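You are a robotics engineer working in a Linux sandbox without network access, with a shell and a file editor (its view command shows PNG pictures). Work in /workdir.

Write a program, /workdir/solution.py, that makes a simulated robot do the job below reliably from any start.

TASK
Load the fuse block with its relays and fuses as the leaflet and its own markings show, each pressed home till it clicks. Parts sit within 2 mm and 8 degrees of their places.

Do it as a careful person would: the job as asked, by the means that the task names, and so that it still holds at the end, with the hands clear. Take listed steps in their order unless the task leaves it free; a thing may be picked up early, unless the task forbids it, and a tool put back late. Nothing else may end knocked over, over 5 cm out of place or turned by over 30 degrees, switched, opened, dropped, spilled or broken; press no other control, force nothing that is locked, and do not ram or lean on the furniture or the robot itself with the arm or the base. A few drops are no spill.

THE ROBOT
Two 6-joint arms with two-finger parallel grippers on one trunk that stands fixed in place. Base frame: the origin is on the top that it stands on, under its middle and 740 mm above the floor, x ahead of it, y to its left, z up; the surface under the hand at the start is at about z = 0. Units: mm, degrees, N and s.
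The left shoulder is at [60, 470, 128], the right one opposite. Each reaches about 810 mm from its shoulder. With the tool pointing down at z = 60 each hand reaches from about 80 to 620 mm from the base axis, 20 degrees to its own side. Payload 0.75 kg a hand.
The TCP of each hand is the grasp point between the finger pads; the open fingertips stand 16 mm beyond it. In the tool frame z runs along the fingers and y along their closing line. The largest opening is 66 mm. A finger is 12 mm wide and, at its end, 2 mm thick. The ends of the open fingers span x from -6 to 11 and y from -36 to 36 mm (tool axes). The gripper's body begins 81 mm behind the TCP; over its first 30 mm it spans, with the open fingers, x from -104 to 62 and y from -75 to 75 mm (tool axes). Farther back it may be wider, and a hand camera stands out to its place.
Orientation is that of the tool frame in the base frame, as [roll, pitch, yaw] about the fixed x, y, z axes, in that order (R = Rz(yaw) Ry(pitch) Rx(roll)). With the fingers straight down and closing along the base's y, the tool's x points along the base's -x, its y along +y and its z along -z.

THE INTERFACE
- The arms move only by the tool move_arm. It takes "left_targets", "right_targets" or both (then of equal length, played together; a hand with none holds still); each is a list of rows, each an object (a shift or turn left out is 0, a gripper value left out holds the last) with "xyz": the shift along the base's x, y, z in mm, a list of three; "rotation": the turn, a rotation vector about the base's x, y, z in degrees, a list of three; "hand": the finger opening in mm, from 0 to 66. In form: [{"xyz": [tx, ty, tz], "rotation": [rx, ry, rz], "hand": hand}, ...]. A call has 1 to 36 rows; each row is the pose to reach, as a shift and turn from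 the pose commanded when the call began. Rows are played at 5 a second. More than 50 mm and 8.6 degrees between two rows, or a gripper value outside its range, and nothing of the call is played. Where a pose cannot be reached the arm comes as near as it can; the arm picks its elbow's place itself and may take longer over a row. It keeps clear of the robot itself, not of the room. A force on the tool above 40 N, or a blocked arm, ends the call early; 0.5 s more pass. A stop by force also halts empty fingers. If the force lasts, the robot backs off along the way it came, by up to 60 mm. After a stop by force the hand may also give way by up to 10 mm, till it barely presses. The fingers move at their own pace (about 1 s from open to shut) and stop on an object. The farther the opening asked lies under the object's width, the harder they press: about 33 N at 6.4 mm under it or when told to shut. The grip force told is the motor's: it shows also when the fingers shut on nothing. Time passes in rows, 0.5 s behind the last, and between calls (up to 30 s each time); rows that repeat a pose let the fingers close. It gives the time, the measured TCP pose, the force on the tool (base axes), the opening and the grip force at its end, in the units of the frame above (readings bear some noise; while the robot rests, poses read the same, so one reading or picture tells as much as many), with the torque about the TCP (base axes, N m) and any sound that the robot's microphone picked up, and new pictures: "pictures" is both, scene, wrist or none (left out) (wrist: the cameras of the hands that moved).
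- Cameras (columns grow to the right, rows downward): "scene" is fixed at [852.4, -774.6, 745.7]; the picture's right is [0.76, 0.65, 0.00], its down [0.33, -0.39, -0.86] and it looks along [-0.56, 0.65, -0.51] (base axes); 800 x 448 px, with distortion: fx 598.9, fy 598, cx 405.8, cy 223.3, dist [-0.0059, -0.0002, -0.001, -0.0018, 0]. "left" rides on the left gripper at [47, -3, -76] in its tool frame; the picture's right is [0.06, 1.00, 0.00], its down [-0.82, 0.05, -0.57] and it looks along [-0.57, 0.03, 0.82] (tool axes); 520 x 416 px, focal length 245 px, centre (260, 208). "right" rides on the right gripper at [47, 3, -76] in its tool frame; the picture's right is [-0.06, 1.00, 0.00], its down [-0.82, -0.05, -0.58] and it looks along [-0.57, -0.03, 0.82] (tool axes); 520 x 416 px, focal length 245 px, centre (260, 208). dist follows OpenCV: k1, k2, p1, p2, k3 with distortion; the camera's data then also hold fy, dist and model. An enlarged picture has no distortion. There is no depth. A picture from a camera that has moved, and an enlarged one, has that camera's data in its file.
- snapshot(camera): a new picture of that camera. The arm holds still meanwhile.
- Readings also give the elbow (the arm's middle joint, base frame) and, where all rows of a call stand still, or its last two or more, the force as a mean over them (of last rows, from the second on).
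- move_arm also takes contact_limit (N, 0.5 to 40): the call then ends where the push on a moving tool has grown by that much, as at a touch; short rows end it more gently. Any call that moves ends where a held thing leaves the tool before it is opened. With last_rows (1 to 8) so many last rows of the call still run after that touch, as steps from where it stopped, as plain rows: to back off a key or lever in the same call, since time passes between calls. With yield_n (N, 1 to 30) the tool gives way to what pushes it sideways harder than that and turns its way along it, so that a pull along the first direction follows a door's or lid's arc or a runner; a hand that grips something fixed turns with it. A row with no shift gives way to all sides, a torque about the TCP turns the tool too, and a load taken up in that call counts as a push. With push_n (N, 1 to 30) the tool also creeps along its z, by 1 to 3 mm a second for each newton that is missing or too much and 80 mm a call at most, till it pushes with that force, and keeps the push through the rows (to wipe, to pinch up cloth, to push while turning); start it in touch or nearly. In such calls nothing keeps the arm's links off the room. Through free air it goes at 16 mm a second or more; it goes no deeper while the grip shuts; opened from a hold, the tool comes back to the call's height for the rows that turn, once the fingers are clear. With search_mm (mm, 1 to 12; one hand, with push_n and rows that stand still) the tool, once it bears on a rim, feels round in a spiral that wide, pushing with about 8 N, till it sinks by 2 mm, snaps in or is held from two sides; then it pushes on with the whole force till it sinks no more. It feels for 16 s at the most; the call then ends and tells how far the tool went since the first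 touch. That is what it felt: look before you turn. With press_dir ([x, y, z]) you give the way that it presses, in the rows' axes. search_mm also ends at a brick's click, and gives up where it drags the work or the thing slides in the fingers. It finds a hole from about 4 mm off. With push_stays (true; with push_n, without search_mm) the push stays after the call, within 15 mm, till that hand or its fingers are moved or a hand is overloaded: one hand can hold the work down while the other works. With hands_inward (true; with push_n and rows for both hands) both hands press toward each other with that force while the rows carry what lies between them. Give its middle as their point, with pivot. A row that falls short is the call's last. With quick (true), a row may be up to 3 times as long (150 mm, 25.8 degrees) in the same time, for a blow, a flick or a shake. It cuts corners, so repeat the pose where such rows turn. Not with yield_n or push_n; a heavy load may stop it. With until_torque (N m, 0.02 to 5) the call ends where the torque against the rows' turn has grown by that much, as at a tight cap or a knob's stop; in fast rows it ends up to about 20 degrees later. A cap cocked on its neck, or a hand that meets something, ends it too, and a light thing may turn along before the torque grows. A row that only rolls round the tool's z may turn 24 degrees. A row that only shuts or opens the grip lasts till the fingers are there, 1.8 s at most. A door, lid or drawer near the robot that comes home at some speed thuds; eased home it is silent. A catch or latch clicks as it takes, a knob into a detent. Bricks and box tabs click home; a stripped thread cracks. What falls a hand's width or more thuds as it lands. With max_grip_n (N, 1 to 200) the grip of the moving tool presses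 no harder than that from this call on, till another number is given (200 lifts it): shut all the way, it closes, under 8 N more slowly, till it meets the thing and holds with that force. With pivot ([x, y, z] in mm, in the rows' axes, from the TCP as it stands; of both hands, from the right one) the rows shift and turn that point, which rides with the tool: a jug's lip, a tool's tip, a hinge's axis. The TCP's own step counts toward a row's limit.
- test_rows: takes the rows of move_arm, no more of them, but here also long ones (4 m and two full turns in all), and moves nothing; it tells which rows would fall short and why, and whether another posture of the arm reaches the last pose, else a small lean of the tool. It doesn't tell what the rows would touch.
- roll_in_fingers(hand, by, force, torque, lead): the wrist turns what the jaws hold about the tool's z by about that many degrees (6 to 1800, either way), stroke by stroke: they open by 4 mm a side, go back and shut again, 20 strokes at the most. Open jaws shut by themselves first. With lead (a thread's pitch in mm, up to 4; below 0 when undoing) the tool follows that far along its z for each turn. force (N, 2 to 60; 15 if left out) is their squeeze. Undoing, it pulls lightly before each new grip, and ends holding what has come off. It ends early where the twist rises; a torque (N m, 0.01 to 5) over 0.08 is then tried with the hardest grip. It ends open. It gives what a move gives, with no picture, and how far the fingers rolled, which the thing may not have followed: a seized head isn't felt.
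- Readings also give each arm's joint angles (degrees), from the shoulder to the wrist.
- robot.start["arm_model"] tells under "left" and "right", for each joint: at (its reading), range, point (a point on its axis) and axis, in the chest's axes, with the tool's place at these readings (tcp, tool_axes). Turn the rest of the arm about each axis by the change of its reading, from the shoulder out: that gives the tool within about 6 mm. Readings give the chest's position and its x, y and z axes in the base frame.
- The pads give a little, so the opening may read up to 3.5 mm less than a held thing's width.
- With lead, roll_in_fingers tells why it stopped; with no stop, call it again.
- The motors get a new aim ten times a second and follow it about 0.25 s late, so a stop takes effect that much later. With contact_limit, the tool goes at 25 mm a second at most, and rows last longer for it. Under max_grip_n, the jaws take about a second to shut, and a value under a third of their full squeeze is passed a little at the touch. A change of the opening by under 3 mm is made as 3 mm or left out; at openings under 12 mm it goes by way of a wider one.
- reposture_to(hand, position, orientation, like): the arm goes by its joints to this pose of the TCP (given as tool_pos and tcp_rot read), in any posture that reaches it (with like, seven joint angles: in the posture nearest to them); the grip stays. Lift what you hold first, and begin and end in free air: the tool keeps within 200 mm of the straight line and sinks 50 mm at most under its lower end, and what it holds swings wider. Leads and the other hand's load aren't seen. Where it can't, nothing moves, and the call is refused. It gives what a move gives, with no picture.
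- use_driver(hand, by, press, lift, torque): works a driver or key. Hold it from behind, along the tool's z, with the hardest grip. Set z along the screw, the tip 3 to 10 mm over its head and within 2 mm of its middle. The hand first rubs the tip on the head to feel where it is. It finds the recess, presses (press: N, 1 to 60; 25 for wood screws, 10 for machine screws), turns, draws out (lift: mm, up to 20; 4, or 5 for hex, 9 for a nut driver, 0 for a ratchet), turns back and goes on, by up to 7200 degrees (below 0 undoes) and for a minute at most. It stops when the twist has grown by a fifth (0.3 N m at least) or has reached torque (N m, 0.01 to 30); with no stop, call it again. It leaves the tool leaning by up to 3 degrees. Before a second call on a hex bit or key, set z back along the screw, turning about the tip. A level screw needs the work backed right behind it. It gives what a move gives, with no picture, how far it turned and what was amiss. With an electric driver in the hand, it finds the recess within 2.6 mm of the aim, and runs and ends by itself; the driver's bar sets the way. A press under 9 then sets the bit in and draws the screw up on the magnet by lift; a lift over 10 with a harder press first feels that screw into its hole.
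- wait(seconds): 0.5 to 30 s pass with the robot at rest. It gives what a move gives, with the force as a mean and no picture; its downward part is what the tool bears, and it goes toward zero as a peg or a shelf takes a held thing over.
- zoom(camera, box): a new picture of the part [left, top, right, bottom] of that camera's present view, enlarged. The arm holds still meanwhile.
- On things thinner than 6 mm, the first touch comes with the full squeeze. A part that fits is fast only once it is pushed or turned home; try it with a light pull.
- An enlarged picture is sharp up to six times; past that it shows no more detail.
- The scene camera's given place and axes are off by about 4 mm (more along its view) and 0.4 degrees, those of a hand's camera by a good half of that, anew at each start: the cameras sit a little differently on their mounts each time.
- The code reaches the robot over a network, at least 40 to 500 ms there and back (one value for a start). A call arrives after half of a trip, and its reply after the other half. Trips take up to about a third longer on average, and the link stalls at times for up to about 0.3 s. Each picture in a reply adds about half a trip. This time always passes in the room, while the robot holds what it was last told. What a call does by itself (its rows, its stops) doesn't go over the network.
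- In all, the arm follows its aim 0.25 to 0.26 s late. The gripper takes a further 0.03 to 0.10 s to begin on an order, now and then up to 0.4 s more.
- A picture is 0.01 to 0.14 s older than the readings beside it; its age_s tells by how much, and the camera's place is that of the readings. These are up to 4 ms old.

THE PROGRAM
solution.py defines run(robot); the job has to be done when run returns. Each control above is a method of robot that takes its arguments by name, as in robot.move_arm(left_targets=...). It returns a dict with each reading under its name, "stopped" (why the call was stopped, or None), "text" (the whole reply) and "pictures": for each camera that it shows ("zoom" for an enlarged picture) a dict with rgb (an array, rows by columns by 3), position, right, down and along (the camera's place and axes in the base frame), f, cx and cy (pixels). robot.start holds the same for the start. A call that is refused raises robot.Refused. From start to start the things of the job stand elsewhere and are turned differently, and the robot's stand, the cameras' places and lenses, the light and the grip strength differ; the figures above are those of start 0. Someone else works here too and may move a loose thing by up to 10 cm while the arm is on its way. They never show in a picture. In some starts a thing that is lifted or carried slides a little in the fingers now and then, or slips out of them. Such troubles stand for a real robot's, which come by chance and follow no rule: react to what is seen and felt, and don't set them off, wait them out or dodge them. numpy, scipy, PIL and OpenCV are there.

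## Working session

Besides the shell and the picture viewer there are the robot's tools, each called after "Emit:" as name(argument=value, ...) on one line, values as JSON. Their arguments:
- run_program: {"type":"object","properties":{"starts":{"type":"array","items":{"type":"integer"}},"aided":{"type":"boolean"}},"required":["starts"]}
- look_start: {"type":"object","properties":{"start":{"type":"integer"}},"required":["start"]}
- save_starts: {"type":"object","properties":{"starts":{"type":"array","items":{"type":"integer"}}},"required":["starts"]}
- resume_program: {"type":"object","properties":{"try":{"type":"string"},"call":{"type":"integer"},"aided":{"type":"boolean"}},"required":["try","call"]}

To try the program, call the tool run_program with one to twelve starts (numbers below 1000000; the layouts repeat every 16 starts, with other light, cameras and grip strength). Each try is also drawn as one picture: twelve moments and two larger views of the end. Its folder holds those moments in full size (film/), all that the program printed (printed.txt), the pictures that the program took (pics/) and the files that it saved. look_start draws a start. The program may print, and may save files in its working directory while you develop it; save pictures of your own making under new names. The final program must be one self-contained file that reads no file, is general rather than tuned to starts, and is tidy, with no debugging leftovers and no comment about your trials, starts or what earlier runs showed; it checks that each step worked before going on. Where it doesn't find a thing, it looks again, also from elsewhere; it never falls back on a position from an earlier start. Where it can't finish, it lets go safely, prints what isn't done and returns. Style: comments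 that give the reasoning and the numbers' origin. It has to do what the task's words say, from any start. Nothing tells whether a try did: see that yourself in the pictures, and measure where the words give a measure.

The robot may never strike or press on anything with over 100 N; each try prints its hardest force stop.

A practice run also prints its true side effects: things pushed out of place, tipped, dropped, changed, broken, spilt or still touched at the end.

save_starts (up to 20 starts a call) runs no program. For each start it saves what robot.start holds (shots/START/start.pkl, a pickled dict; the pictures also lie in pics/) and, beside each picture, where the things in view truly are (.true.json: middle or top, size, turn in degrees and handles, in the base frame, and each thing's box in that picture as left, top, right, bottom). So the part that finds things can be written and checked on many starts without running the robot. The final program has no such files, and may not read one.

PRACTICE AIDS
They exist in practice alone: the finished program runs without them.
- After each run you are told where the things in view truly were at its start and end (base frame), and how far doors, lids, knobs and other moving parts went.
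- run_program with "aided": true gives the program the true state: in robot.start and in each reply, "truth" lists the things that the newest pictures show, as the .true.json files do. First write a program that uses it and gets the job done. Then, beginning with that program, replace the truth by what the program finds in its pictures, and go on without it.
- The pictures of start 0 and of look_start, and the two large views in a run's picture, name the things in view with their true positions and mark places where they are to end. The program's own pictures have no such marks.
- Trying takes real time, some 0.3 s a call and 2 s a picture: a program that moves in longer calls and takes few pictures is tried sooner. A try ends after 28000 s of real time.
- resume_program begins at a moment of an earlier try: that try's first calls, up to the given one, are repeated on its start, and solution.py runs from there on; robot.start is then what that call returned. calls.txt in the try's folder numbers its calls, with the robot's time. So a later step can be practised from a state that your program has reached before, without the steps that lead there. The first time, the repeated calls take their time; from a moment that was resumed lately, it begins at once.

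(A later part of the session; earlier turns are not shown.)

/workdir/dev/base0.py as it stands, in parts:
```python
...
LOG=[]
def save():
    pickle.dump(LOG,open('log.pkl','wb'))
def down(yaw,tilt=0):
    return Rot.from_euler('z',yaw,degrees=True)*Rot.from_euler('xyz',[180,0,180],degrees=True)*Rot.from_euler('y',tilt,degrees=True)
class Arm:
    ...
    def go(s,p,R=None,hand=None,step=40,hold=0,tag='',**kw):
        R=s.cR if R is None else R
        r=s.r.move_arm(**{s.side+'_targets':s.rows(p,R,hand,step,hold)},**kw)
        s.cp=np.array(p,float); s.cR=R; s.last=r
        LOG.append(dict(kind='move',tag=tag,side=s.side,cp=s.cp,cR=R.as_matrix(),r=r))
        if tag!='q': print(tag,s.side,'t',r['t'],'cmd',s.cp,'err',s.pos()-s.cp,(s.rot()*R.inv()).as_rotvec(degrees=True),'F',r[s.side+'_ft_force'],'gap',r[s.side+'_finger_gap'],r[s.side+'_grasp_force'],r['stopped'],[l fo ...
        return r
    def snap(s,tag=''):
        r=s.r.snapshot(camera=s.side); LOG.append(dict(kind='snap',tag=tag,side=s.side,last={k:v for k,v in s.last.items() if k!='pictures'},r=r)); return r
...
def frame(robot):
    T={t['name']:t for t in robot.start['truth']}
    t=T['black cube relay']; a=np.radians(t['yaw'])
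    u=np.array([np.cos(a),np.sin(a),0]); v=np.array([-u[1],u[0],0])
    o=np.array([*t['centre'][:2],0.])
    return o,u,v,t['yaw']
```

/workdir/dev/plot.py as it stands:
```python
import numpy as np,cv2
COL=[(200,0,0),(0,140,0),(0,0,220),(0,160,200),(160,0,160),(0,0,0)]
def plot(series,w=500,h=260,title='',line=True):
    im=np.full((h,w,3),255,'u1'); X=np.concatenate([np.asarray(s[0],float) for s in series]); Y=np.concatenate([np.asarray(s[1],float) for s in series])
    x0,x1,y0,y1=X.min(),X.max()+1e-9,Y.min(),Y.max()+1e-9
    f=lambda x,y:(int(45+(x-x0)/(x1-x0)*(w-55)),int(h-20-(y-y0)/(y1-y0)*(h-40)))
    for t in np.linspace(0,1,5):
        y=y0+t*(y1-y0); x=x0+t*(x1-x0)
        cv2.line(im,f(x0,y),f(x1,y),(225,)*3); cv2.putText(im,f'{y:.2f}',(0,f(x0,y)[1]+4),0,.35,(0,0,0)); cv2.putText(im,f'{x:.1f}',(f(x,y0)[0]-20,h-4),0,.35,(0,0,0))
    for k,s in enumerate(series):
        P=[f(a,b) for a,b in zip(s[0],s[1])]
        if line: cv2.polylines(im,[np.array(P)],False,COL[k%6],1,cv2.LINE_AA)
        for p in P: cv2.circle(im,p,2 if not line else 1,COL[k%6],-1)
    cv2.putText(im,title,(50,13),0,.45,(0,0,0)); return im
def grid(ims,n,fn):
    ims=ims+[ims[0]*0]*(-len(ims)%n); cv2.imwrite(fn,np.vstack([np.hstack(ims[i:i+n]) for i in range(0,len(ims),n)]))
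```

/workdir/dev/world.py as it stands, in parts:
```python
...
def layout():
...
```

```bash
cd /workdir; cat > dev/vis0.py <<'E'
import numpy as np, cv2
from scipy.spatial.transform import Rotation as Rot
DECK=34.0
GLYPHS = {
    'F': '2,1.5 2,18 12.5,18; 2,9 12.5,9',
    'A': '1.5,1.5 9,19 16.5,1.5; 5,6.5 13,6.5',
    'N': '2,1.5 2.5,18.5 15,1 15,18',
    'P': '2,1.5 2,18 10.5,18 14,16 14,11.5 11,9 1.5,8.5',
    'U': '2,18 2,5 4.5,2.5 9,1.5 13,2.5 15,5.5 15,18',
    'M': '1.5,1.5 3,18.5 10,2 17,18.5 18.5,1.5',
    'I': '2,1.5 2,18',
    'S': '14.5,16 11,18 6,18 3,16 3.5,11.5 15,8 15.5,4 13,1.5 6,0.5 2,3.5',
    'T': '2,18 15,18; 8.5,18 8.5,1.5',
    'R': '2,1.5 2,18 11,18 14.5,16 15,12 11.5,9 2,9; 10,9 15,1.5',
    'H': '2.5,1.5 2.5,18; 14.5,1.5 14.5,18; 1.5,10 15.5,10',
    'O': '8.5,18 4,16 2,10 4,3.5 9.5,1.5 16,3.5 18,10 16,16 11,18 8.5,18',
    'G': '16.5,15.5 13,18 8,18 3.5,16 2,10.5 3.5,4 7.5,1.5 13,2 17.5,3.5 17.5,9 12,9',
    'W': '2.5,18 7.5,1 13.5,18.5 19.5,1 24.5,18',
    'E': '14,18 2.5,18 2,2 15,2; 2,10 13.5,10',
    '0': '5,18 3,16 2,8.5 3.5,3 7,1.5 10.5,3 12,9 11,16 9,18 5,18',
    '2': '2.5,16 5.5,18 9.5,18 11.5,15.5 11,12 3,4.5 1.5,2 12.5,2',
    '3': '2,16 6,18.5 11,17 11.5,13 6.5,10 12,7.5 11.5,2.5 5,1.5 1.5,4.5',
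    '4': '11.5,1.5 11,18.5 1.5,6 14.5,5.5',
    '5': '11,18 3,18 2.5,10 8.5,11.5 12.5,9 11.5,3 6,1.5 2,4',
    '6': '11,17 6.5,18.5 3.5,16.5 2,10 3.5,3 8,1.5 12,3.5 12,9.5 8.5,11.5 2.5,10',
}
WORDS={'FAN':(7.4,(-9.99,-4.27,3.62)),'PUMP':(6.58,(-12.92,-6.77,0.01,7.79)),'MAIN':(7.43,(-12.94,-4.35,3.51,6.33)),'START':(5.7,(-13.34,-7.97,-3.2,2.91,8.42)),
'HORN':(6.72,(-13.15,-6.77,.75,7.26)),'FOG':(7.5,(-10.67,-4.7,3.45)),'WIPE':(7.54,(-13.71,-2.89,-.06,6.87)),'40':(7.48,(-6.02,.15))}
NUMBER=(7.48,(-5.62,.15))
LABELS=[('FAN',-93,27.07),('PUMP',-31,27.07),('MAIN',31,27.07),('START',93,27.15),('HORN',-96,-17.65),('FOG',-48,-17.65),('WIPE',0,-17.65),('50',50,-14.4),('40',98,-14.4),('60',50,-62.38),('20',98,-62.38)]+[(n,-104+24*i,-63.87) for i,n in enumerate('30 40 20 50 60 30'.split())]
def pose(R=np.eye(3),p=(0,0,0)):
    T=np.eye(4); T[:3,:3]=R; T[:3,3]=p; return T
def inv(T): return pose(T[:3,:3].T,-T[:3,:3].T@T[:3,3])
def apply(T,X): return np.asarray(X,float)@T[:3,:3].T+T[:3,3]
def expm(x): return pose(Rot.from_rotvec(x[3:]).as_matrix(),x[:3])
def logm(T): return np.r_[T[:3,3],Rot.from_matrix(T[:3,:3]).as_rotvec()]
class View:
    def __init__(s,p):
        s.rgb=p['rgb']; s.grey=cv2.cvtColor(s.rgb,cv2.COLOR_RGB2GRAY).astype('f4'); s.f=p['f']; s.c=np.array([p['cx'],p['cy']])
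        s.T=pose(Rot.from_matrix(np.array([p['right'],p['down'],p['along']]).T).as_matrix(),p['position'])
    def project(s,Xc): return Xc[...,:2]/np.maximum(Xc[...,2:],1)*s.f+s.c
    def plan(s,T,centre,half,k,img=None):
        u=centre[0]+np.arange(-round(half[0]*k),round(half[0]*k)+1)/k; v=centre[1]+np.arange(-round(half[1]*k),round(half[1]*k)+1)/k
        U,V=np.meshgrid(u,v); q=s.project(apply(T,np.dstack([U,V,U*0+centre[2]]))).astype('f4')
        return cv2.remap(s.grey if img is None else img,q[...,0],q[...,1],cv2.INTER_LINEAR)
    def sees(s,Xc,m=1):
        q=s.project(Xc); h,w=s.grey.shape; return (q[...,0]>m)&(q[...,1]>m)&(q[...,0]<w-1-m)&(q[...,1]<h-1-m)&(Xc[...,2]>10)
def lettering(labels,centre,half,k):
    n=[2*round(h*k)+1 for h in half]; S=5; im=np.zeros((n[1]*S,n[0]*S),'u1')
    for text,u,v in labels:
        h,xs=WORDS.get(text,NUMBER)
        for ch,x in zip(text,xs):
            for st in GLYPHS[ch].split(';'):
                P=np.array([p.split(',') for p in st.split()],float)*h/20+[u+x-centre[0],v-h/2-centre[1]]
                P=(P*k+np.array(n)/2)*S-.5
                cv2.polylines(im,[np.round(P*16).astype('i4')],False,255,max(1,round(h/5*k*S)-1),cv2.LINE_AA,4)
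    return cv2.resize(im.astype('f4'),n,interpolation=cv2.INTER_AREA)
K=4
def make_marks():
    out=[]
    for lab in LABELS:
        text,u,v=lab; h,xs=WORDS.get(text,NUMBER); end=-xs[0]
        spans=[(xs[0],end)] if len(text)==2 else [(xs[0],xs[2]),(xs[1 if len(text)==3 else 2],end)]
        for a,b in spans:
            c=np.array([u+(a+b)/2,v,DECK]); half=np.array([(b-a)/2+.6,h/2+1])
            out.append((c,half,cv2.GaussianBlur(lettering([lab],c,half,K),(0,0),.3*K)))
    return out
MARKS=make_marks()
def peak(R):
    _,s,_,(x,y)=cv2.minMaxLoc(R)
    if x in(0,R.shape[1]-1) or y in(0,R.shape[0]-1): return 0,np.zeros(2)
    d=lambda a,b:.5*(a-b)/min(a-2*s+b,-1e-9)
    return s,np.array([x+d(R[y,x-1],R[y,x+1]),y+d(R[y-1,x],R[y+1,x])])-(np.array(R.shape[::-1])-1)/2
def match(view,T,reach,thr=.8):
    X=[];q=[];S=[]
    for c,half,tpl in MARKS:
        if not view.sees(apply(T,c+np.array([[a*half[0],b*half[1],0] for a in(-1,1) for b in(-1,1)]))).all(): continue
        I=view.plan(T,c,(np.round(half*K)+round(reach*K))/K,K); s,d=peak(cv2.matchTemplate(I,tpl,cv2.TM_CCOEFF_NORMED))
        if s>thr: X.append(c); q.append(view.project(apply(T,c+[*d/K,0]))); S.append(s)
    return np.array(X).reshape(-1,3),np.array(q).reshape(-1,2),np.array(S)
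def solve(view,T,X,q,T0,sig,noise):
    for _ in range(6):
        Xc=apply(T,X); z=Xc[:,2:]; e=(q-view.project(Xc))*z/view.f
        D=np.stack([np.c_[z*0+1,z*0,-Xc[:,:1]/z],np.c_[z*0,z*0+1,-Xc[:,1:2]/z]],1)@T[:3,:3]
        J=np.concatenate([D,np.cross(X[:,None],D)],2)
        r=np.linalg.norm(e,axis=1); w=1/noise/np.sqrt(1+(r/(2*noise))**2)
        A=(J*w[:,None,None]).reshape(-1,6); b=(e*w[:,None]).ravel()
        # prior about the camera
        E=T@inv(T0); x0=logm(E); Rm=T[:3,:3]; t=T[:3,3]; sk=np.cross(np.eye(3),t)
        Ad=np.block([[Rm,sk@Rm],[np.zeros((3,3)),Rm]])
        A=np.vstack([A,Ad/sig[:,None]]); b=np.r_[b,-x0/sig]
        T=T@expm(np.linalg.lstsq(A,b,rcond=None)[0])
    return T,r
def coarse(view,T,reach=35):
    k=1.5; tpl=cv2.GaussianBlur(lettering(LABELS,(0,-18),(115,52),k),(0,0),1.0*k); best=(0,T)
    g=view.grey; g=np.clip(np.min(view.rgb,2).astype('f4')-np.median(g)*.0,0,255); g=cv2.morphologyEx(g,cv2.MORPH_TOPHAT,np.ones((9,9)))
    C=inv(T)[:3,3]
    for dz in (-16,-8,0,8,16):
        for a in (-4,-2,0,2,4):
            T1=T@pose(p=C)@pose(Rot.from_euler('z',a,degrees=True).as_matrix())@pose(p=-C+[0,0,dz])
            I=cv2.GaussianBlur(view.plan(T1,(0,-18,DECK),(115+reach,52+reach),k,g),(0,0),1.0*k)
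            s,d=peak(cv2.matchTemplate(I,tpl,cv2.TM_CCOEFF_NORMED))
            if s>best[0]: best=(s,T1@pose(p=[*d/k,0]))
    return best
def register(view,T,reaches=(6,3,1.5,1),sig=(15,15,15,.08,.08,.08)):
    T0=T; sig=np.array(sig)
    for reach in reaches:
        X,q,S=match(view,T,reach,.65 if reach>2 else .85)
        if len(X)<2: return None
        T,r=solve(view,T,X,q,T0,sig,max(.05,reach/8-.1))
    return T,len(X),np.median(r),np.median(S)
E
cat > tmp/an2.py <<'E'
import sys; sys.path.insert(0,'dev')
from plot import *; from kin import *; from vis0 import *; import world,pickle,time
np.set_printoptions(precision=2,suppress=True,linewidth=200)
M,P=world.layout()
def blockT(s,off=(277,-25)):
    a,t=P[s]; return pose(Rot.from_euler('z',a).as_matrix(),[*t,0])@pose(p=[*off,0])
L=pickle.load(open('runs/006_start2/log.pkl','rb')); Km=Kin(L[0]['r'],'right'); B=blockT(2)
E=None; out=[]
for l in L:
    if l['kind']!='snap': continue
    V=View(l['r']['pictures']['right']); t=time.time()
    if E is None: s,T=coarse(V,inv(V.T)@B); print(s)
    else: T=E@inv(V.T)@B
    T,n,r,s=register(V,T); E=T@inv(inv(V.T)@B)
    Tt=pose(Rot.from_euler('xyz',l['last']['right_tcp_rot'],degrees=True).as_matrix(),l['last']['right_tool_pos'])
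    mount=inv(Tt)@V.T
    if not out: m0=mount; print(m0)
    true=B@inv(T)@inv(m0)
    print(n,round(r,3),round(s,2),round(time.time()-t,2),Tt[:3,3],true[:3,3]-Tt[:3,3],Rot.from_matrix(true[:3,:3]@Tt[:3,:3].T).as_rotvec(degrees=True),logm(inv(m0)@mount)[:3]); out.append(1)
E
python3 tmp/an2.py
```

```text
0.5891777276992798
[[ -0.06  -0.82  -0.57  47.2 ]
 [  1.    -0.05  -0.04   1.54]
 [  0.    -0.57   0.82 -76.13]
 [  0.     0.     0.     1.  ]]
9 0.044 0.95 0.31 [176.6 -51.5 106.7] [-4.05 -3.8  -3.84] [ 0.27  4.71 -3.47] [0. 0. 0.]
9 0.047 0.95 0.05 [176.7 -51.6 105.6] [-4.21 -3.87 -3.85] [ 0.33  4.73 -3.42] [ 0.17 -0.16 -0.01]
10 0.061 0.94 0.05 [179.8 -52.8 103.9] [-3.87 -3.67 -3.94] [ 0.36  4.89 -3.41] [-0.03 -0.19 -0.08]
11 0.061 0.92 0.05 [181.2 -53.4 101.4] [-3.65 -3.7  -3.6 ] [ 0.43  4.86 -3.42] [-0.1   0.09 -0.31]
10 0.059 0.94 0.05 [177.2 -52.8 101.3] [-4.27 -3.32 -3.76] [ 0.26  4.8  -3.41] [0.44 0.51 0.11]
9 0.048 0.95 0.05 [171.9 -52.3  99.6] [-3.79 -3.7  -3.73] [ 0.2   4.78 -3.51] [ 0.03  0.08 -0.24]
8 0.042 0.95 0.05 [168.8 -52.4  98.3] [-3.6  -3.82 -3.72] [ 0.22  4.84 -3.51] [-0.28 -0.11 -0.06]
8 0.039 0.95 0.05 [172.8 -53.3  98.3] [-4.06 -3.89 -3.74] [ 0.29  4.8  -3.53] [-0.09 -0.21 -0.12]
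8 0.047 0.94 0.05 [173.7 -53.7  98.4] [-3.93 -3.79 -3.84] [ 0.32  4.8  -3.52] [ 0.11 -0.3  -0.18]
9 0.051 0.95 0.06 [175.2 -49.  100.2] [-4.15 -3.73 -3.63] [ 0.28  4.6  -3.51] [0.21 0.07 0.05]
9 0.045 0.95 0.06 [174.8 -50.1  99.1] [-4.03 -3.77 -3.69] [ 0.28  4.64 -3.52] [ 0.23  0.01 -0.16]
9 0.038 0.95 0.06 [174.6 -55.7  92.9] [-4.04 -3.62 -3.69] [ 0.3   4.81 -3.59] [ 0.07 -0.01 -0.15]
9 0.038 0.94 0.06 [174.4 -58.2  89.8] [-3.93 -3.82 -3.63] [ 0.3   4.89 -3.62] [ 0.19 -0.2  -0.13]
9 0.05 0.93 0.06 [175.2 -55.2  93.1] [-3.86 -3.94 -3.72] [ 0.27  4.8  -3.59] [-0.03 -0.15 -0.22]
9 0.045 0.93 0.06 [175.3 -56.1  94.9] [-4.31 -3.83 -3.69] [ 0.28  4.84 -3.55] [-0.01 -0.11 -0.18]
8 0.044 0.95 0.05 [175.3 -55.3  98.8] [-4.23 -3.76 -3.36] [ 0.26  4.71 -3.43] [-0.14  0.21 -0.35]
8 0.048 0.95 0.05 [175.5 -55.4 100.5] [-4.54 -3.88 -3.63] [ 0.32  4.79 -3.38] [-0.05  0.03 -0.4 ]
8 0.045 0.95 0.05 [176.  -53.4 100.6] [-4.23 -3.69 -3.79] [ 0.32  4.81 -3.4 ] [0.2  0.04 0.13]
9 0.052 0.93 0.06 [176.3 -52.   98.9] [-4.12 -3.75 -3.64] [ 0.3   4.65 -3.47] [ 0.17 -0.03 -0.16]
10 0.055 0.92 0.05 [176.1 -52.2  95.8] [-3.77 -3.83 -3.75] [ 0.32  4.79 -3.49] [ 0.13 -0.24 -0.26]
10 0.051 0.93 0.06 [176.4 -52.2  93.3] [-3.92 -3.66 -3.9 ] [ 0.29  4.77 -3.55] [ 0.32 -0.01  0.1 ]
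9 0.039 0.94 0.05 [176.3 -52.1  90.6] [-3.66 -3.69 -3.88] [ 0.28  4.79 -3.6 ] [ 0.09  0.01 -0.08]
9 0.04 0.94 0.05 [176.2 -52.4  90.2] [-3.61 -3.67 -3.88] [ 0.26  4.84 -3.6 ] [-0.01  0.09 -0.02]
9 0.047 0.94 0.05 [175.5 -54.9  90.6] [-3.9  -3.8  -3.67] [ 0.24  4.8  -3.57] [ 0.17 -0.03 -0.16]
9 0.044 0.94 0.05 [175.4 -55.5  92.7] [-3.97 -3.52 -3.68] [ 0.28  4.82 -3.52] [0.11 0.19 0.04]
8 0.03 0.95 0.05 [178.4 -61.3  86.6] [-4.23 -3.9  -3.41] [ 0.23  5.39 -3.6 ] [-0.58 -0.44 -0.56]
11 0.057 0.91 0.06 [182.1 -54.9  95.1] [-3.27 -3.21 -4.54] [ 0.34  4.72 -3.78] [ 0.12 -0.44  0.92]
8 0.056 0.94 0.06 [171.3 -62.8  89.1] [-3.38 -3.91 -3.99] [ 0.23  4.75 -3.66] [-0.18  0.3  -0.25]
7 0.04 0.95 0.05 [186.4 -40.9  86.9] [-2.31 -1.94 -2.97] [ 0.53  6.11 -3.44] [-0.49 -0.15  0.43]
10 0.044 0.95 0.06 [172.  -53.7 104.3] [-3.54 -4.85 -4.34] [ 0.22  4.67 -3.33] [-0.27 -0.69 -0.37]
8 0.037 0.96 0.05 [162.5 -57.   77.2] [-3.81 -4.52 -3.93] [-0.01  4.6  -3.86] [ 0.5   0.02 -0.4 ]
9 0.038 0.92 0.05 [187.1 -59.3  87.6] [-3.57 -3.6  -3.89] [ 0.43  4.77 -3.65] [ 0.09 -1.05  0.31]
9 0.039 0.95 0.05 [167.6 -56.1  77.5] [-3.21 -4.95 -4.87] [ 0.27  4.58 -3.89] [ 0.2  -0.97 -0.02]
8 0.042 0.96 0.05 [165.  -41.2 108.4] [-4.19 -2.68 -2.29] [ 0.16  4.83 -3.26] [ 0.25  0.8  -0.33]
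7 0.03 0.94 0.05 [182.4 -42.   88.9] [-3.22 -2.42 -2.62] [ 0.55  5.16 -3.5 ] [-0.33  0.01 -0.02]
9 0.033 0.95 0.05 [185.  -53.3  86.6] [-3.16 -3.11 -3.02] [ 0.19  4.77 -3.53] [-0.61  0.54 -0.23]
10 0.029 0.91 0.05 [188.6 -64.8  98. ] [-4.31 -4.51 -3.8 ] [ 0.19  4.63 -3.38] [-0.08  0.73 -0.85]
```

```bash
cd /workdir; cat > tmp/reach.py <<'E'
import sys; sys.path.insert(0,'dev')
from vis0 import *; import world
M,P=world.layout()
S={'black cube relay':(-93,50),'grey cube relay':(-31,50),'blue cube relay':(31,50),'brown cube relay':(93,50),'white micro relay':(-96,-1),'green micro relay':(-48,-1),'black micro relay':(0,-1),
'red maxi fuse':(50,-1),'orange maxi fuse':(98,-1),'blue maxi fuse':(50,-49),'yellow maxi fuse':(98,-49),'pink cartridge fuse 1':(-104,-49),'green cartridge fuse':(-80,-49),'blue cartridge fuse':(-56,-49),'red cartridge fuse':(-32,-49),'yellow cartridge fuse':(-8,-49),'pink cartridge fuse 2':(16,-49)}
for s in range(16):
    a,t=P[s]; W=pose(Rot.from_euler('z',a).as_matrix(),[*t,0]); B=W@pose(p=[277,-25,0]); row=[]
    for n,uv in S.items():
        best=[]
        for side,sg in (('L',1),('R',-1)):
            sh=np.array([60,470*sg,128.]); u=W[:3,0]*np.sign(W[1,0])*sg
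            for th in range(0,60,5):
                back=200*(np.array([0,0,np.cos(np.radians(th))])+u*np.sin(np.radians(th)))
                d=[np.linalg.norm(x+back-sh) for x in (apply(W,[*M[n],70]),apply(B,[*uv,100]))]
                if max(d)<585: best.append((th,side)); break
        row.append('%s%-2d'%min(best)[::-1] if best else '---')
    print('%2d'%s,B[:2,3].round(),' '.join(row), 'pole',round(min(np.linalg.norm(apply(B,[*uv,0])[:2]) for uv in S.values())))
E
python3 tmp/reach.py
```

```text
 0 [158. -17.] R0  R0  R0  R0  R0  R0  R0  L0  L0  L0  L0  L15 L10 L5  L0  L0  L0  pole 110
 1 [157.  16.] R0  R0  R0  R10 R0  R0  R0  L0  L0  L0  L0  L10 L0  L0  L0  L0  L0  pole 106
 2 [181. -50.] L0  L0  L10 L25 L0  L0  L0  R0  R0  R0  R0  R0  R0  R0  R0  R0  R0  pole 131
 3 [160. -26.] R0  R0  R0  R0  R0  R0  R0  L0  L0  L0  L0  L20 L15 L5  L0  L0  L0  pole 113
 4 [212. -50.] L0  L0  L10 L25 L0  L0  L0  R0  R0  R0  R0  R0  R0  R0  R0  R0  R0  pole 156
 5 [ 322. -154.] L25 R40 R20 R25 R10 R25 R25 R0  R0  R0  R0  R0  R0  R0  R0  R0  R0  pole 289
 6 [ 333. -146.] L25 L40 R20 R30 L15 L25 R30 R0  R0  R0  R0  R0  R0  R0  R0  R0  R0  pole 295
 7 [ 332. -119.] L15 L30 R30 R40 L5  L15 L30 R0  R0  R0  R0  R0  R0  R0  R0  R0  R0  pole 286
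 8 [177. -33.] L0  L0  L0  L20 L0  L0  L0  R0  R0  R0  R0  R0  R0  R0  R0  R0  R0  pole 124
 9 [158.  -0.] R0  R0  R0  R5  R0  R0  R0  L0  L0  L0  L0  L10 L5  L0  L0  L0  L0  pole 112
10 [178. -71.] L0  L0  L10 L30 L0  L0  L0  R0  R0  R0  R0  R0  R0  R0  R0  R0  R0  pole 121
11 [202. -31.] L0  L0  L5  L20 L0  L0  L0  R0  R0  R0  R0  R0  R0  R0  R0  R0  R0  pole 149
12 [183. -50.] L0  L0  L5  L25 L0  L0  L0  R0  R0  R0  R0  R0  R0  R0  R0  R0  R0  pole 131
13 [ 325. -118.] L10 L25 R25 R35 L0  L15 L30 R0  R0  R0  R0  R0  R0  R0  R0  R0  R0  pole 273
14 [171. -71.] L0  L0  L15 R25 L0  L0  L0  R0  R0  R0  R0  R0  R0  R0  R0  R0  R0  pole 129
15 [147.  24.] R0  R0  R0  R10 R0  R0  R0  L0  L0  L0  L0  L5  L0  L0  L0  L0  L0  pole 100
```

```bash
cd /workdir; cat dev/base0.py - > solution.py <<'E'
def run(robot):
    o,u,v,yaw=frame(robot)
    c=o+277*u-25*v
    LOG.append(dict(kind='start',r=robot.start))
    L,R=Arm(robot,'left'),Arm(robot,'right')
    y0=(yaw+90+90)%180-90
    park={'left':[300,380,230],'right':[300,-380,230]}
    for A in (L,R): A.go([A.cp[0],A.cp[1]*1.0+(60 if A is L else -60),230],tag='q'); A.go(park[A.side],tag='q')
    rng=np.random.default_rng(1)
    for A,sg in ((L,1),(R,-1)):
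        sh=np.array([60,470*sg,128.])
        def ok(p,Rm): return np.linalg.norm(p-200*Rm.as_matrix()[:,2]-sh)<580
        uu=u*np.sign(u[1])*sg
        A.go(A.cp,down(y0-90*sg),tag='q')
        tray=c+250*uu
        for dv,du,z,th in ((50,0,130,0),(-50,0,130,0),(0,27,75,0),(50,-27,75,20),(-40,-27,90,35)):
            p=tray+dv*v+du*uu+[0,0,z]; Rm=down(y0-90*sg,-th)
            if ok(p,Rm): A.go(p,Rm,hold=1,hand=44,tag='tray'); A.snap('tray')
        A.go(A.cp+[0,0,60],tag='q')
        n=0
        for k in range(200):
            p=c+rng.uniform(-100,110)*uu+rng.uniform(-50,50)*v+[0,0,rng.uniform(90,150)]; Rm=down(y0-90*sg+rng.uniform(-8,8),-rng.uniform(0,42))
            if ok(p,Rm):
                A.go(p,Rm,hold=1,tag='q'); A.snap('block'); n+=1
                if n==14: break
        A.go(A.cp+uu*60+[0,0,50],tag='q'); A.go(park[A.side],down(y0-90*sg),tag='q')
    save()
E
```

```text
(no output)
```

Emit:
run_program(starts=[7,0], aided=true)

```text
start 7: the program ran to its end; ended at 93 s after 88 calls; force stops 0; side effects: none; picture: runs/007_start7/film.png
truly, at the start (base frame, mm): black cube relay middle [365.0, 158.0, 22.0], turned -92.0 degrees; grey cube relay middle [415.0, 156.0, 22.0], turned -92.0 degrees; blue cube relay middle [363.0, 104.0, 22.0], turned -92.0 degrees; brown cube relay middle [413.0, 102.0, 22.0], turned -92.0 degrees; white micro relay middle [313.0, 105.0, 22.0], turned -92.0 degrees; green micro relay middle [265.0, 160.0, 22.0], turned -92.0 degrees; black micro relay middle [315.0, 159.0, 22.0], turned -92.0 degrees; red maxi fuse middle [366.0, -343.0, 20.0], turned -92.0 degrees; orange maxi fuse middle [406.0, -344.0, 20.0], turned -92.0 degrees; yellow maxi fuse middle [364.0, -397.0, 20.0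], turned -92.0 degrees; blue maxi fuse middle [404.0, -398.0, 20.0], turned -92.0 degrees; pink cartridge fuse middle [286.0, -340.0, 24.0], turned -92.0 degrees; green cartridge fuse middle [326.0, -341.0, 24.0], turned -92.0 degrees; blue cartridge fuse middle [246.0, -339.0, 24.0], turned -92.0 degrees; red cartridge fuse middle [324.0, -395.0, 24.0], turned -92.0 degrees; yellow cartridge fuse middle [244.0, -393.0, 24.0], turned -92.0 degrees
truly, at the end (base frame, mm): black cube relay middle [365.0, 158.0, 22.0], turned -92.0 degrees; grey cube relay middle [415.0, 156.0, 22.0], turned -92.0 degrees; blue cube relay middle [363.0, 104.0, 22.0], turned -92.0 degrees; brown cube relay middle [413.0, 102.0, 22.0], turned -92.0 degrees; white micro relay middle [313.0, 105.0, 22.0], turned -92.0 degrees; green micro relay middle [265.0, 160.0, 22.0], turned -92.0 degrees; black micro relay middle [315.0, 159.0, 22.0], turned -92.0 degrees; red maxi fuse middle [366.0, -343.0, 20.0], turned -92.0 degrees; orange maxi fuse middle [406.0, -344.0, 20.0], turned -92.0 degrees; yellow maxi fuse middle [364.0, -397.0, 20.0], turned -92.0 degrees; blue maxi fuse middle [404.0, -398.0, 20.0], turned -92.0 degrees; pink cartridge fuse middle [286.0, -340.0, 24.0], turned -92.0 degrees; green cartridge fuse middle [326.0, -341.0, 24.0], turned -92.0 degrees; blue cartridge fuse middle [246.0, -339.0, 24.0], turned -92.0 degrees; red cartridge fuse middle [324.0, -395.0, 24.0], turned -92.0 degrees; yellow cartridge fuse middle [244.0, -393.0, 24.0], turned -92.0 degrees
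tray left t 11.1 cmd [389.04 130.14 130.  ] err [-0.44  4.26  6.1 ] [0.06 1.8  0.3 ] F [-2.3, 4.6, -0.9] gap 43.9 0.1 None ["left joints allow a turn about the tool's z of: [120.0, -220.0]"]
tray left t 12.8 cmd [289.1  133.63 130.  ] err [ 0.4   1.87 -2.3 ] [1.29 2.56 0.23] F [2.6, -3.4, 0.3] gap 43.9 0.0 None ["left joints allow a turn about the tool's z of: [130.0, -210.0]"]
tray left t 14.7 cmd [340.02 158.87  75.  ] err [-1.22  0.63 12.2 ] [-0.45  1.42  0.19] F [-0.1, -0.6, 1.1] gap 43.9 0.0 None ["left joints allow a turn about the tool's z of: [130.0, -220.0]"]
tray left t 16.5 cmd [388.1  103.16  75.  ] err [-3.8   5.34  5.  ] [ 0.48  2.24 -0.71] F [-4.1, 1.1, -0.9] gap 43.9 0.0 None ["left joints allow a turn about the tool's z of: [110.0, -230.0]"]
tray left t 18.3 cmd [298.16 106.3   90.  ] err [ 1.34  3.4  -1.5 ] [ 1.37  2.77 -0.82] F [3.2, -2.5, -0.7] gap 43.9 0.2 None ["left joints allow a turn about the tool's z of: [100.0, -250.0]"]
tray right t 52.8 cmd [ 371.59 -369.55  130.  ] err [-2.79  0.15  3.4 ] [ 0.63  0.78 -0.1 ] F [-2.1, 0.6, 0.2] gap 43.9 0.1 None ["right joints allow a turn about the tool's z of: [240.0, -100.0]"]
tray right t 54.6 cmd [ 271.65 -366.06  130.  ] err [ 2.25 -0.44  0.5 ] [ 0.34  1.19 -0.1 ] F [2.7, 1.6, 0.1] gap 43.9 0.1 None ["right joints allow a turn about the tool's z of: [230.0, -110.0]"]
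tray right t 56.2 cmd [ 320.68 -394.79   75.  ] err [-0.98 -0.01  5.8 ] [0.82 0.57 0.  ] F [-1.6, 0.7, 1.7] gap 43.9 0.0 None ["right joints allow a turn about the tool's z of: [240.0, -100.0]"]
tray right t 58.0 cmd [ 372.54 -342.57   75.  ] err [-5.94 -1.43  2.2 ] [0.64 1.2  0.35] F [-3.8, -1.2, 0.1] gap 43.9 0.0 None ["right joints allow a turn about the tool's z of: [260.0, -80.0]"]
tray right t 59.7 cmd [ 282.59 -339.43   90.  ] err [-0.29 -1.37  0.8 ] [0.65 1.36 0.48] F [2.9, 0.0, -1.4] gap 43.9 0.0 None ["right joints allow a turn about the tool's z of: [280.0, -60.0]"]

start 0: the program ran to its end; ended at 104 s after 88 calls; force stops 0; side effects: none; picture: runs/007_start0/film.png
truly, at the start (base frame, mm): black cube relay middle [127.0, -294.0, 22.0], turned 89.0 degrees; grey cube relay middle [77.0, -292.0, 22.0], turned 89.0 degrees; blue cube relay middle [128.0, -240.0, 22.0], turned 89.0 degrees; brown cube relay middle [78.0, -238.0, 22.0], turned 89.0 degrees; white micro relay middle [178.0, -241.0, 22.0], turned 89.0 degrees; green micro relay middle [227.0, -296.0, 22.0], turned 89.0 degrees; black micro relay middle [177.0, -295.0, 22.0], turned 89.0 degrees; red maxi fuse middle [124.0, 207.0, 20.0], turned 89.0 degrees; orange maxi fuse middle [84.0, 208.0, 20.0], turned 89.0 degrees; yellow maxi fuse middle [125.0, 261.0, 20.0], turned 89.0 degrees; blue maxi fuse middle [85.0, 262.0, 20.0], turned 89.0 degrees; pink cartridge fuse middle [204.0, 205.0, 24.0], turned 89.0 degrees; green cartridge fuse middle [164.0, 206.0, 24.0], turned 89.0 degrees; blue cartridge fuse middle [244.0, 204.0, 24.0], turned 89.0 degrees; red cartridge fuse middle [165.0, 260.0, 24.0], turned 89.0 degrees; yellow cartridge fuse middle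 [245.0, 258.0, 24.0], turned 89.0 degrees
truly, at the end (base frame, mm): black cube relay middle [127.0, -294.0, 22.0], turned 89.0 degrees; grey cube relay middle [77.0, -292.0, 22.0], turned 89.0 degrees; blue cube relay middle [128.0, -240.0, 22.0], turned 89.0 degrees; brown cube relay middle [78.0, -238.0, 22.0], turned 89.0 degrees; white micro relay middle [178.0, -241.0, 22.0], turned 89.0 degrees; green micro relay middle [227.0, -296.0, 22.0], turned 89.0 degrees; black micro relay middle [177.0, -295.0, 22.0], turned 89.0 degrees; red maxi fuse middle [124.0, 207.0, 20.0], turned 89.0 degrees; orange maxi fuse middle [84.0, 208.0, 20.0], turned 89.0 degrees; yellow maxi fuse middle [125.0, 261.0, 20.0], turned 89.0 degrees; blue maxi fuse middle [85.0, 262.0, 20.0], turned 89.0 degrees; pink cartridge fuse middle [204.0, 205.0, 24.0], turned 89.0 degrees; green cartridge fuse middle [164.0, 206.0, 24.0], turned 89.0 degrees; blue cartridge fuse middle [244.0, 204.0, 24.0], turned 89.0 degrees; red cartridge fuse middle [165.0, 260.0, 24.0], turned 89.0 degrees; yellow cartridge fuse middle [245.0, 258.0, 24.0], turned 89.0 degrees
tray left t 11.8 cmd [111.2  233.36 130.  ] err [-0.3   1.14  9.5 ] [-0.58  1.01  0.09] F [-0.6, 0.7, 1.0] gap 44.0 0.1 None ["left joints allow a turn about the tool's z of: [160.0, -190.0]"]
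tray left t 13.8 cmd [211.19 231.61 130.  ] err [-2.99  4.19  5.4 ] [0.02 1.4  0.1 ] F [-1.5, 1.9, -0.5] gap 44.0 0.1 None ["left joints allow a turn about the tool's z of: [140.0, -210.0]"]
tray left t 15.7 cmd [161.66 259.48  75.  ] err [-0.66  1.92  3.4 ] [0.73 1.69 0.01] F [1.2, -2.4, 0.2] gap 44.0 0.0 None ["left joints allow a turn about the tool's z of: [140.0, -200.0]"]
tray left t 17.8 cmd [110.73 206.36  75.  ] err [-0.53  1.94  3.6 ] [ 1.02  1.4  -0.5 ] F [1.3, -3.0, 0.0] gap 44.0 0.1 None ["left joints allow a turn about the tool's z of: [150.0, -200.0]"]
tray left t 19.8 cmd [200.72 204.79  90.  ] err [-1.52  3.21  5.7 ] [ 0.02  1.15 -0.5 ] F [-2.5, 1.4, 0.0] gap 44.0 0.1 None ["left joints allow a turn about the tool's z of: [90.0, -250.0]"]
tray right t 60.6 cmd [ 102.48 -266.57  130.  ] err [ 1.12 -2.43  9.1 ] [0.71 0.89 0.11] F [0.7, -0.9, 1.8] gap 44.0 0.1 None ["right joints allow a turn about the tool's z of: [180.0, -160.0]"]
tray right t 62.6 cmd [ 202.46 -268.31  130.  ] err [-2.66 -4.09  5.1 ] [-0.08  1.4   0.1 ] F [-1.3, -2.2, -0.6] gap 44.0 0.1 None ["right joints allow a turn about the tool's z of: [210.0, -140.0]"]
tray right t 64.5 cmd [ 152.   -294.44   75.  ] err [ 1.1  -1.26  6.8 ] [-0.48  1.51  0.19] F [1.5, 1.7, 0.2] gap 44.0 0.1 None ["right joints allow a turn about the tool's z of: [200.0, -140.0]"]
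tray right t 66.6 cmd [ 102.95 -239.57   75.  ] err [-0.05 -2.83  4.5 ] [-0.49  0.76  0.37] F [2.0, 2.4, -0.5] gap 44.0 0.0 None ["right joints allow a turn about the tool's z of: [190.0, -150.0]"]
tray right t 68.7 cmd [ 192.93 -241.14   90.  ] err [-4.13 -4.26  3.7 ] [0.01 0.9  0.73] F [-3.2, -0.9, 0.4] gap 44.0 0.1 None ["right joints allow a turn about the tool's z of: [250.0, -90.0]"]
```

```bash
cd /workdir; cat > tmp/show.py <<'E'
import sys,pickle,cv2,numpy as np
def tile(ims,nc,fn='tmp/a.png',sc=1):
    ims=[cv2.resize(i,None,fx=sc,fy=sc,interpolation=cv2.INTER_AREA) if sc!=1 else i for i in ims]
    h=max(i.shape[0] for i in ims); w=max(i.shape[1] for i in ims); M=np.zeros(((len(ims)+nc-1)//nc*h,nc*w,3),'u1')
    for k,i in enumerate(ims): M[k//nc*h:k//nc*h+i.shape[0],k%nc*w:k%nc*w+i.shape[1]]=i
    cv2.imwrite(fn,M[:,:,::-1])
E
cat > tmp/s1.py <<'E'
import sys; sys.path.insert(0,'tmp')
from show import *
L=pickle.load(open('runs/007_start7/log.pkl','rb'))
I=[l['r']['pictures'][l['side']]['rgb'] for l in L if l['kind']=='snap' and l['tag']=='tray']
B=[l['r']['pictures'][l['side']]['rgb'] for l in L if l['kind']=='snap' and l['tag']=='block']
tile([I[k] for k in (0,2,3,4,5,7,9)]+[B[0],B[1]],3)
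E
python3 tmp/s1.py
```

```text
(no output)
```

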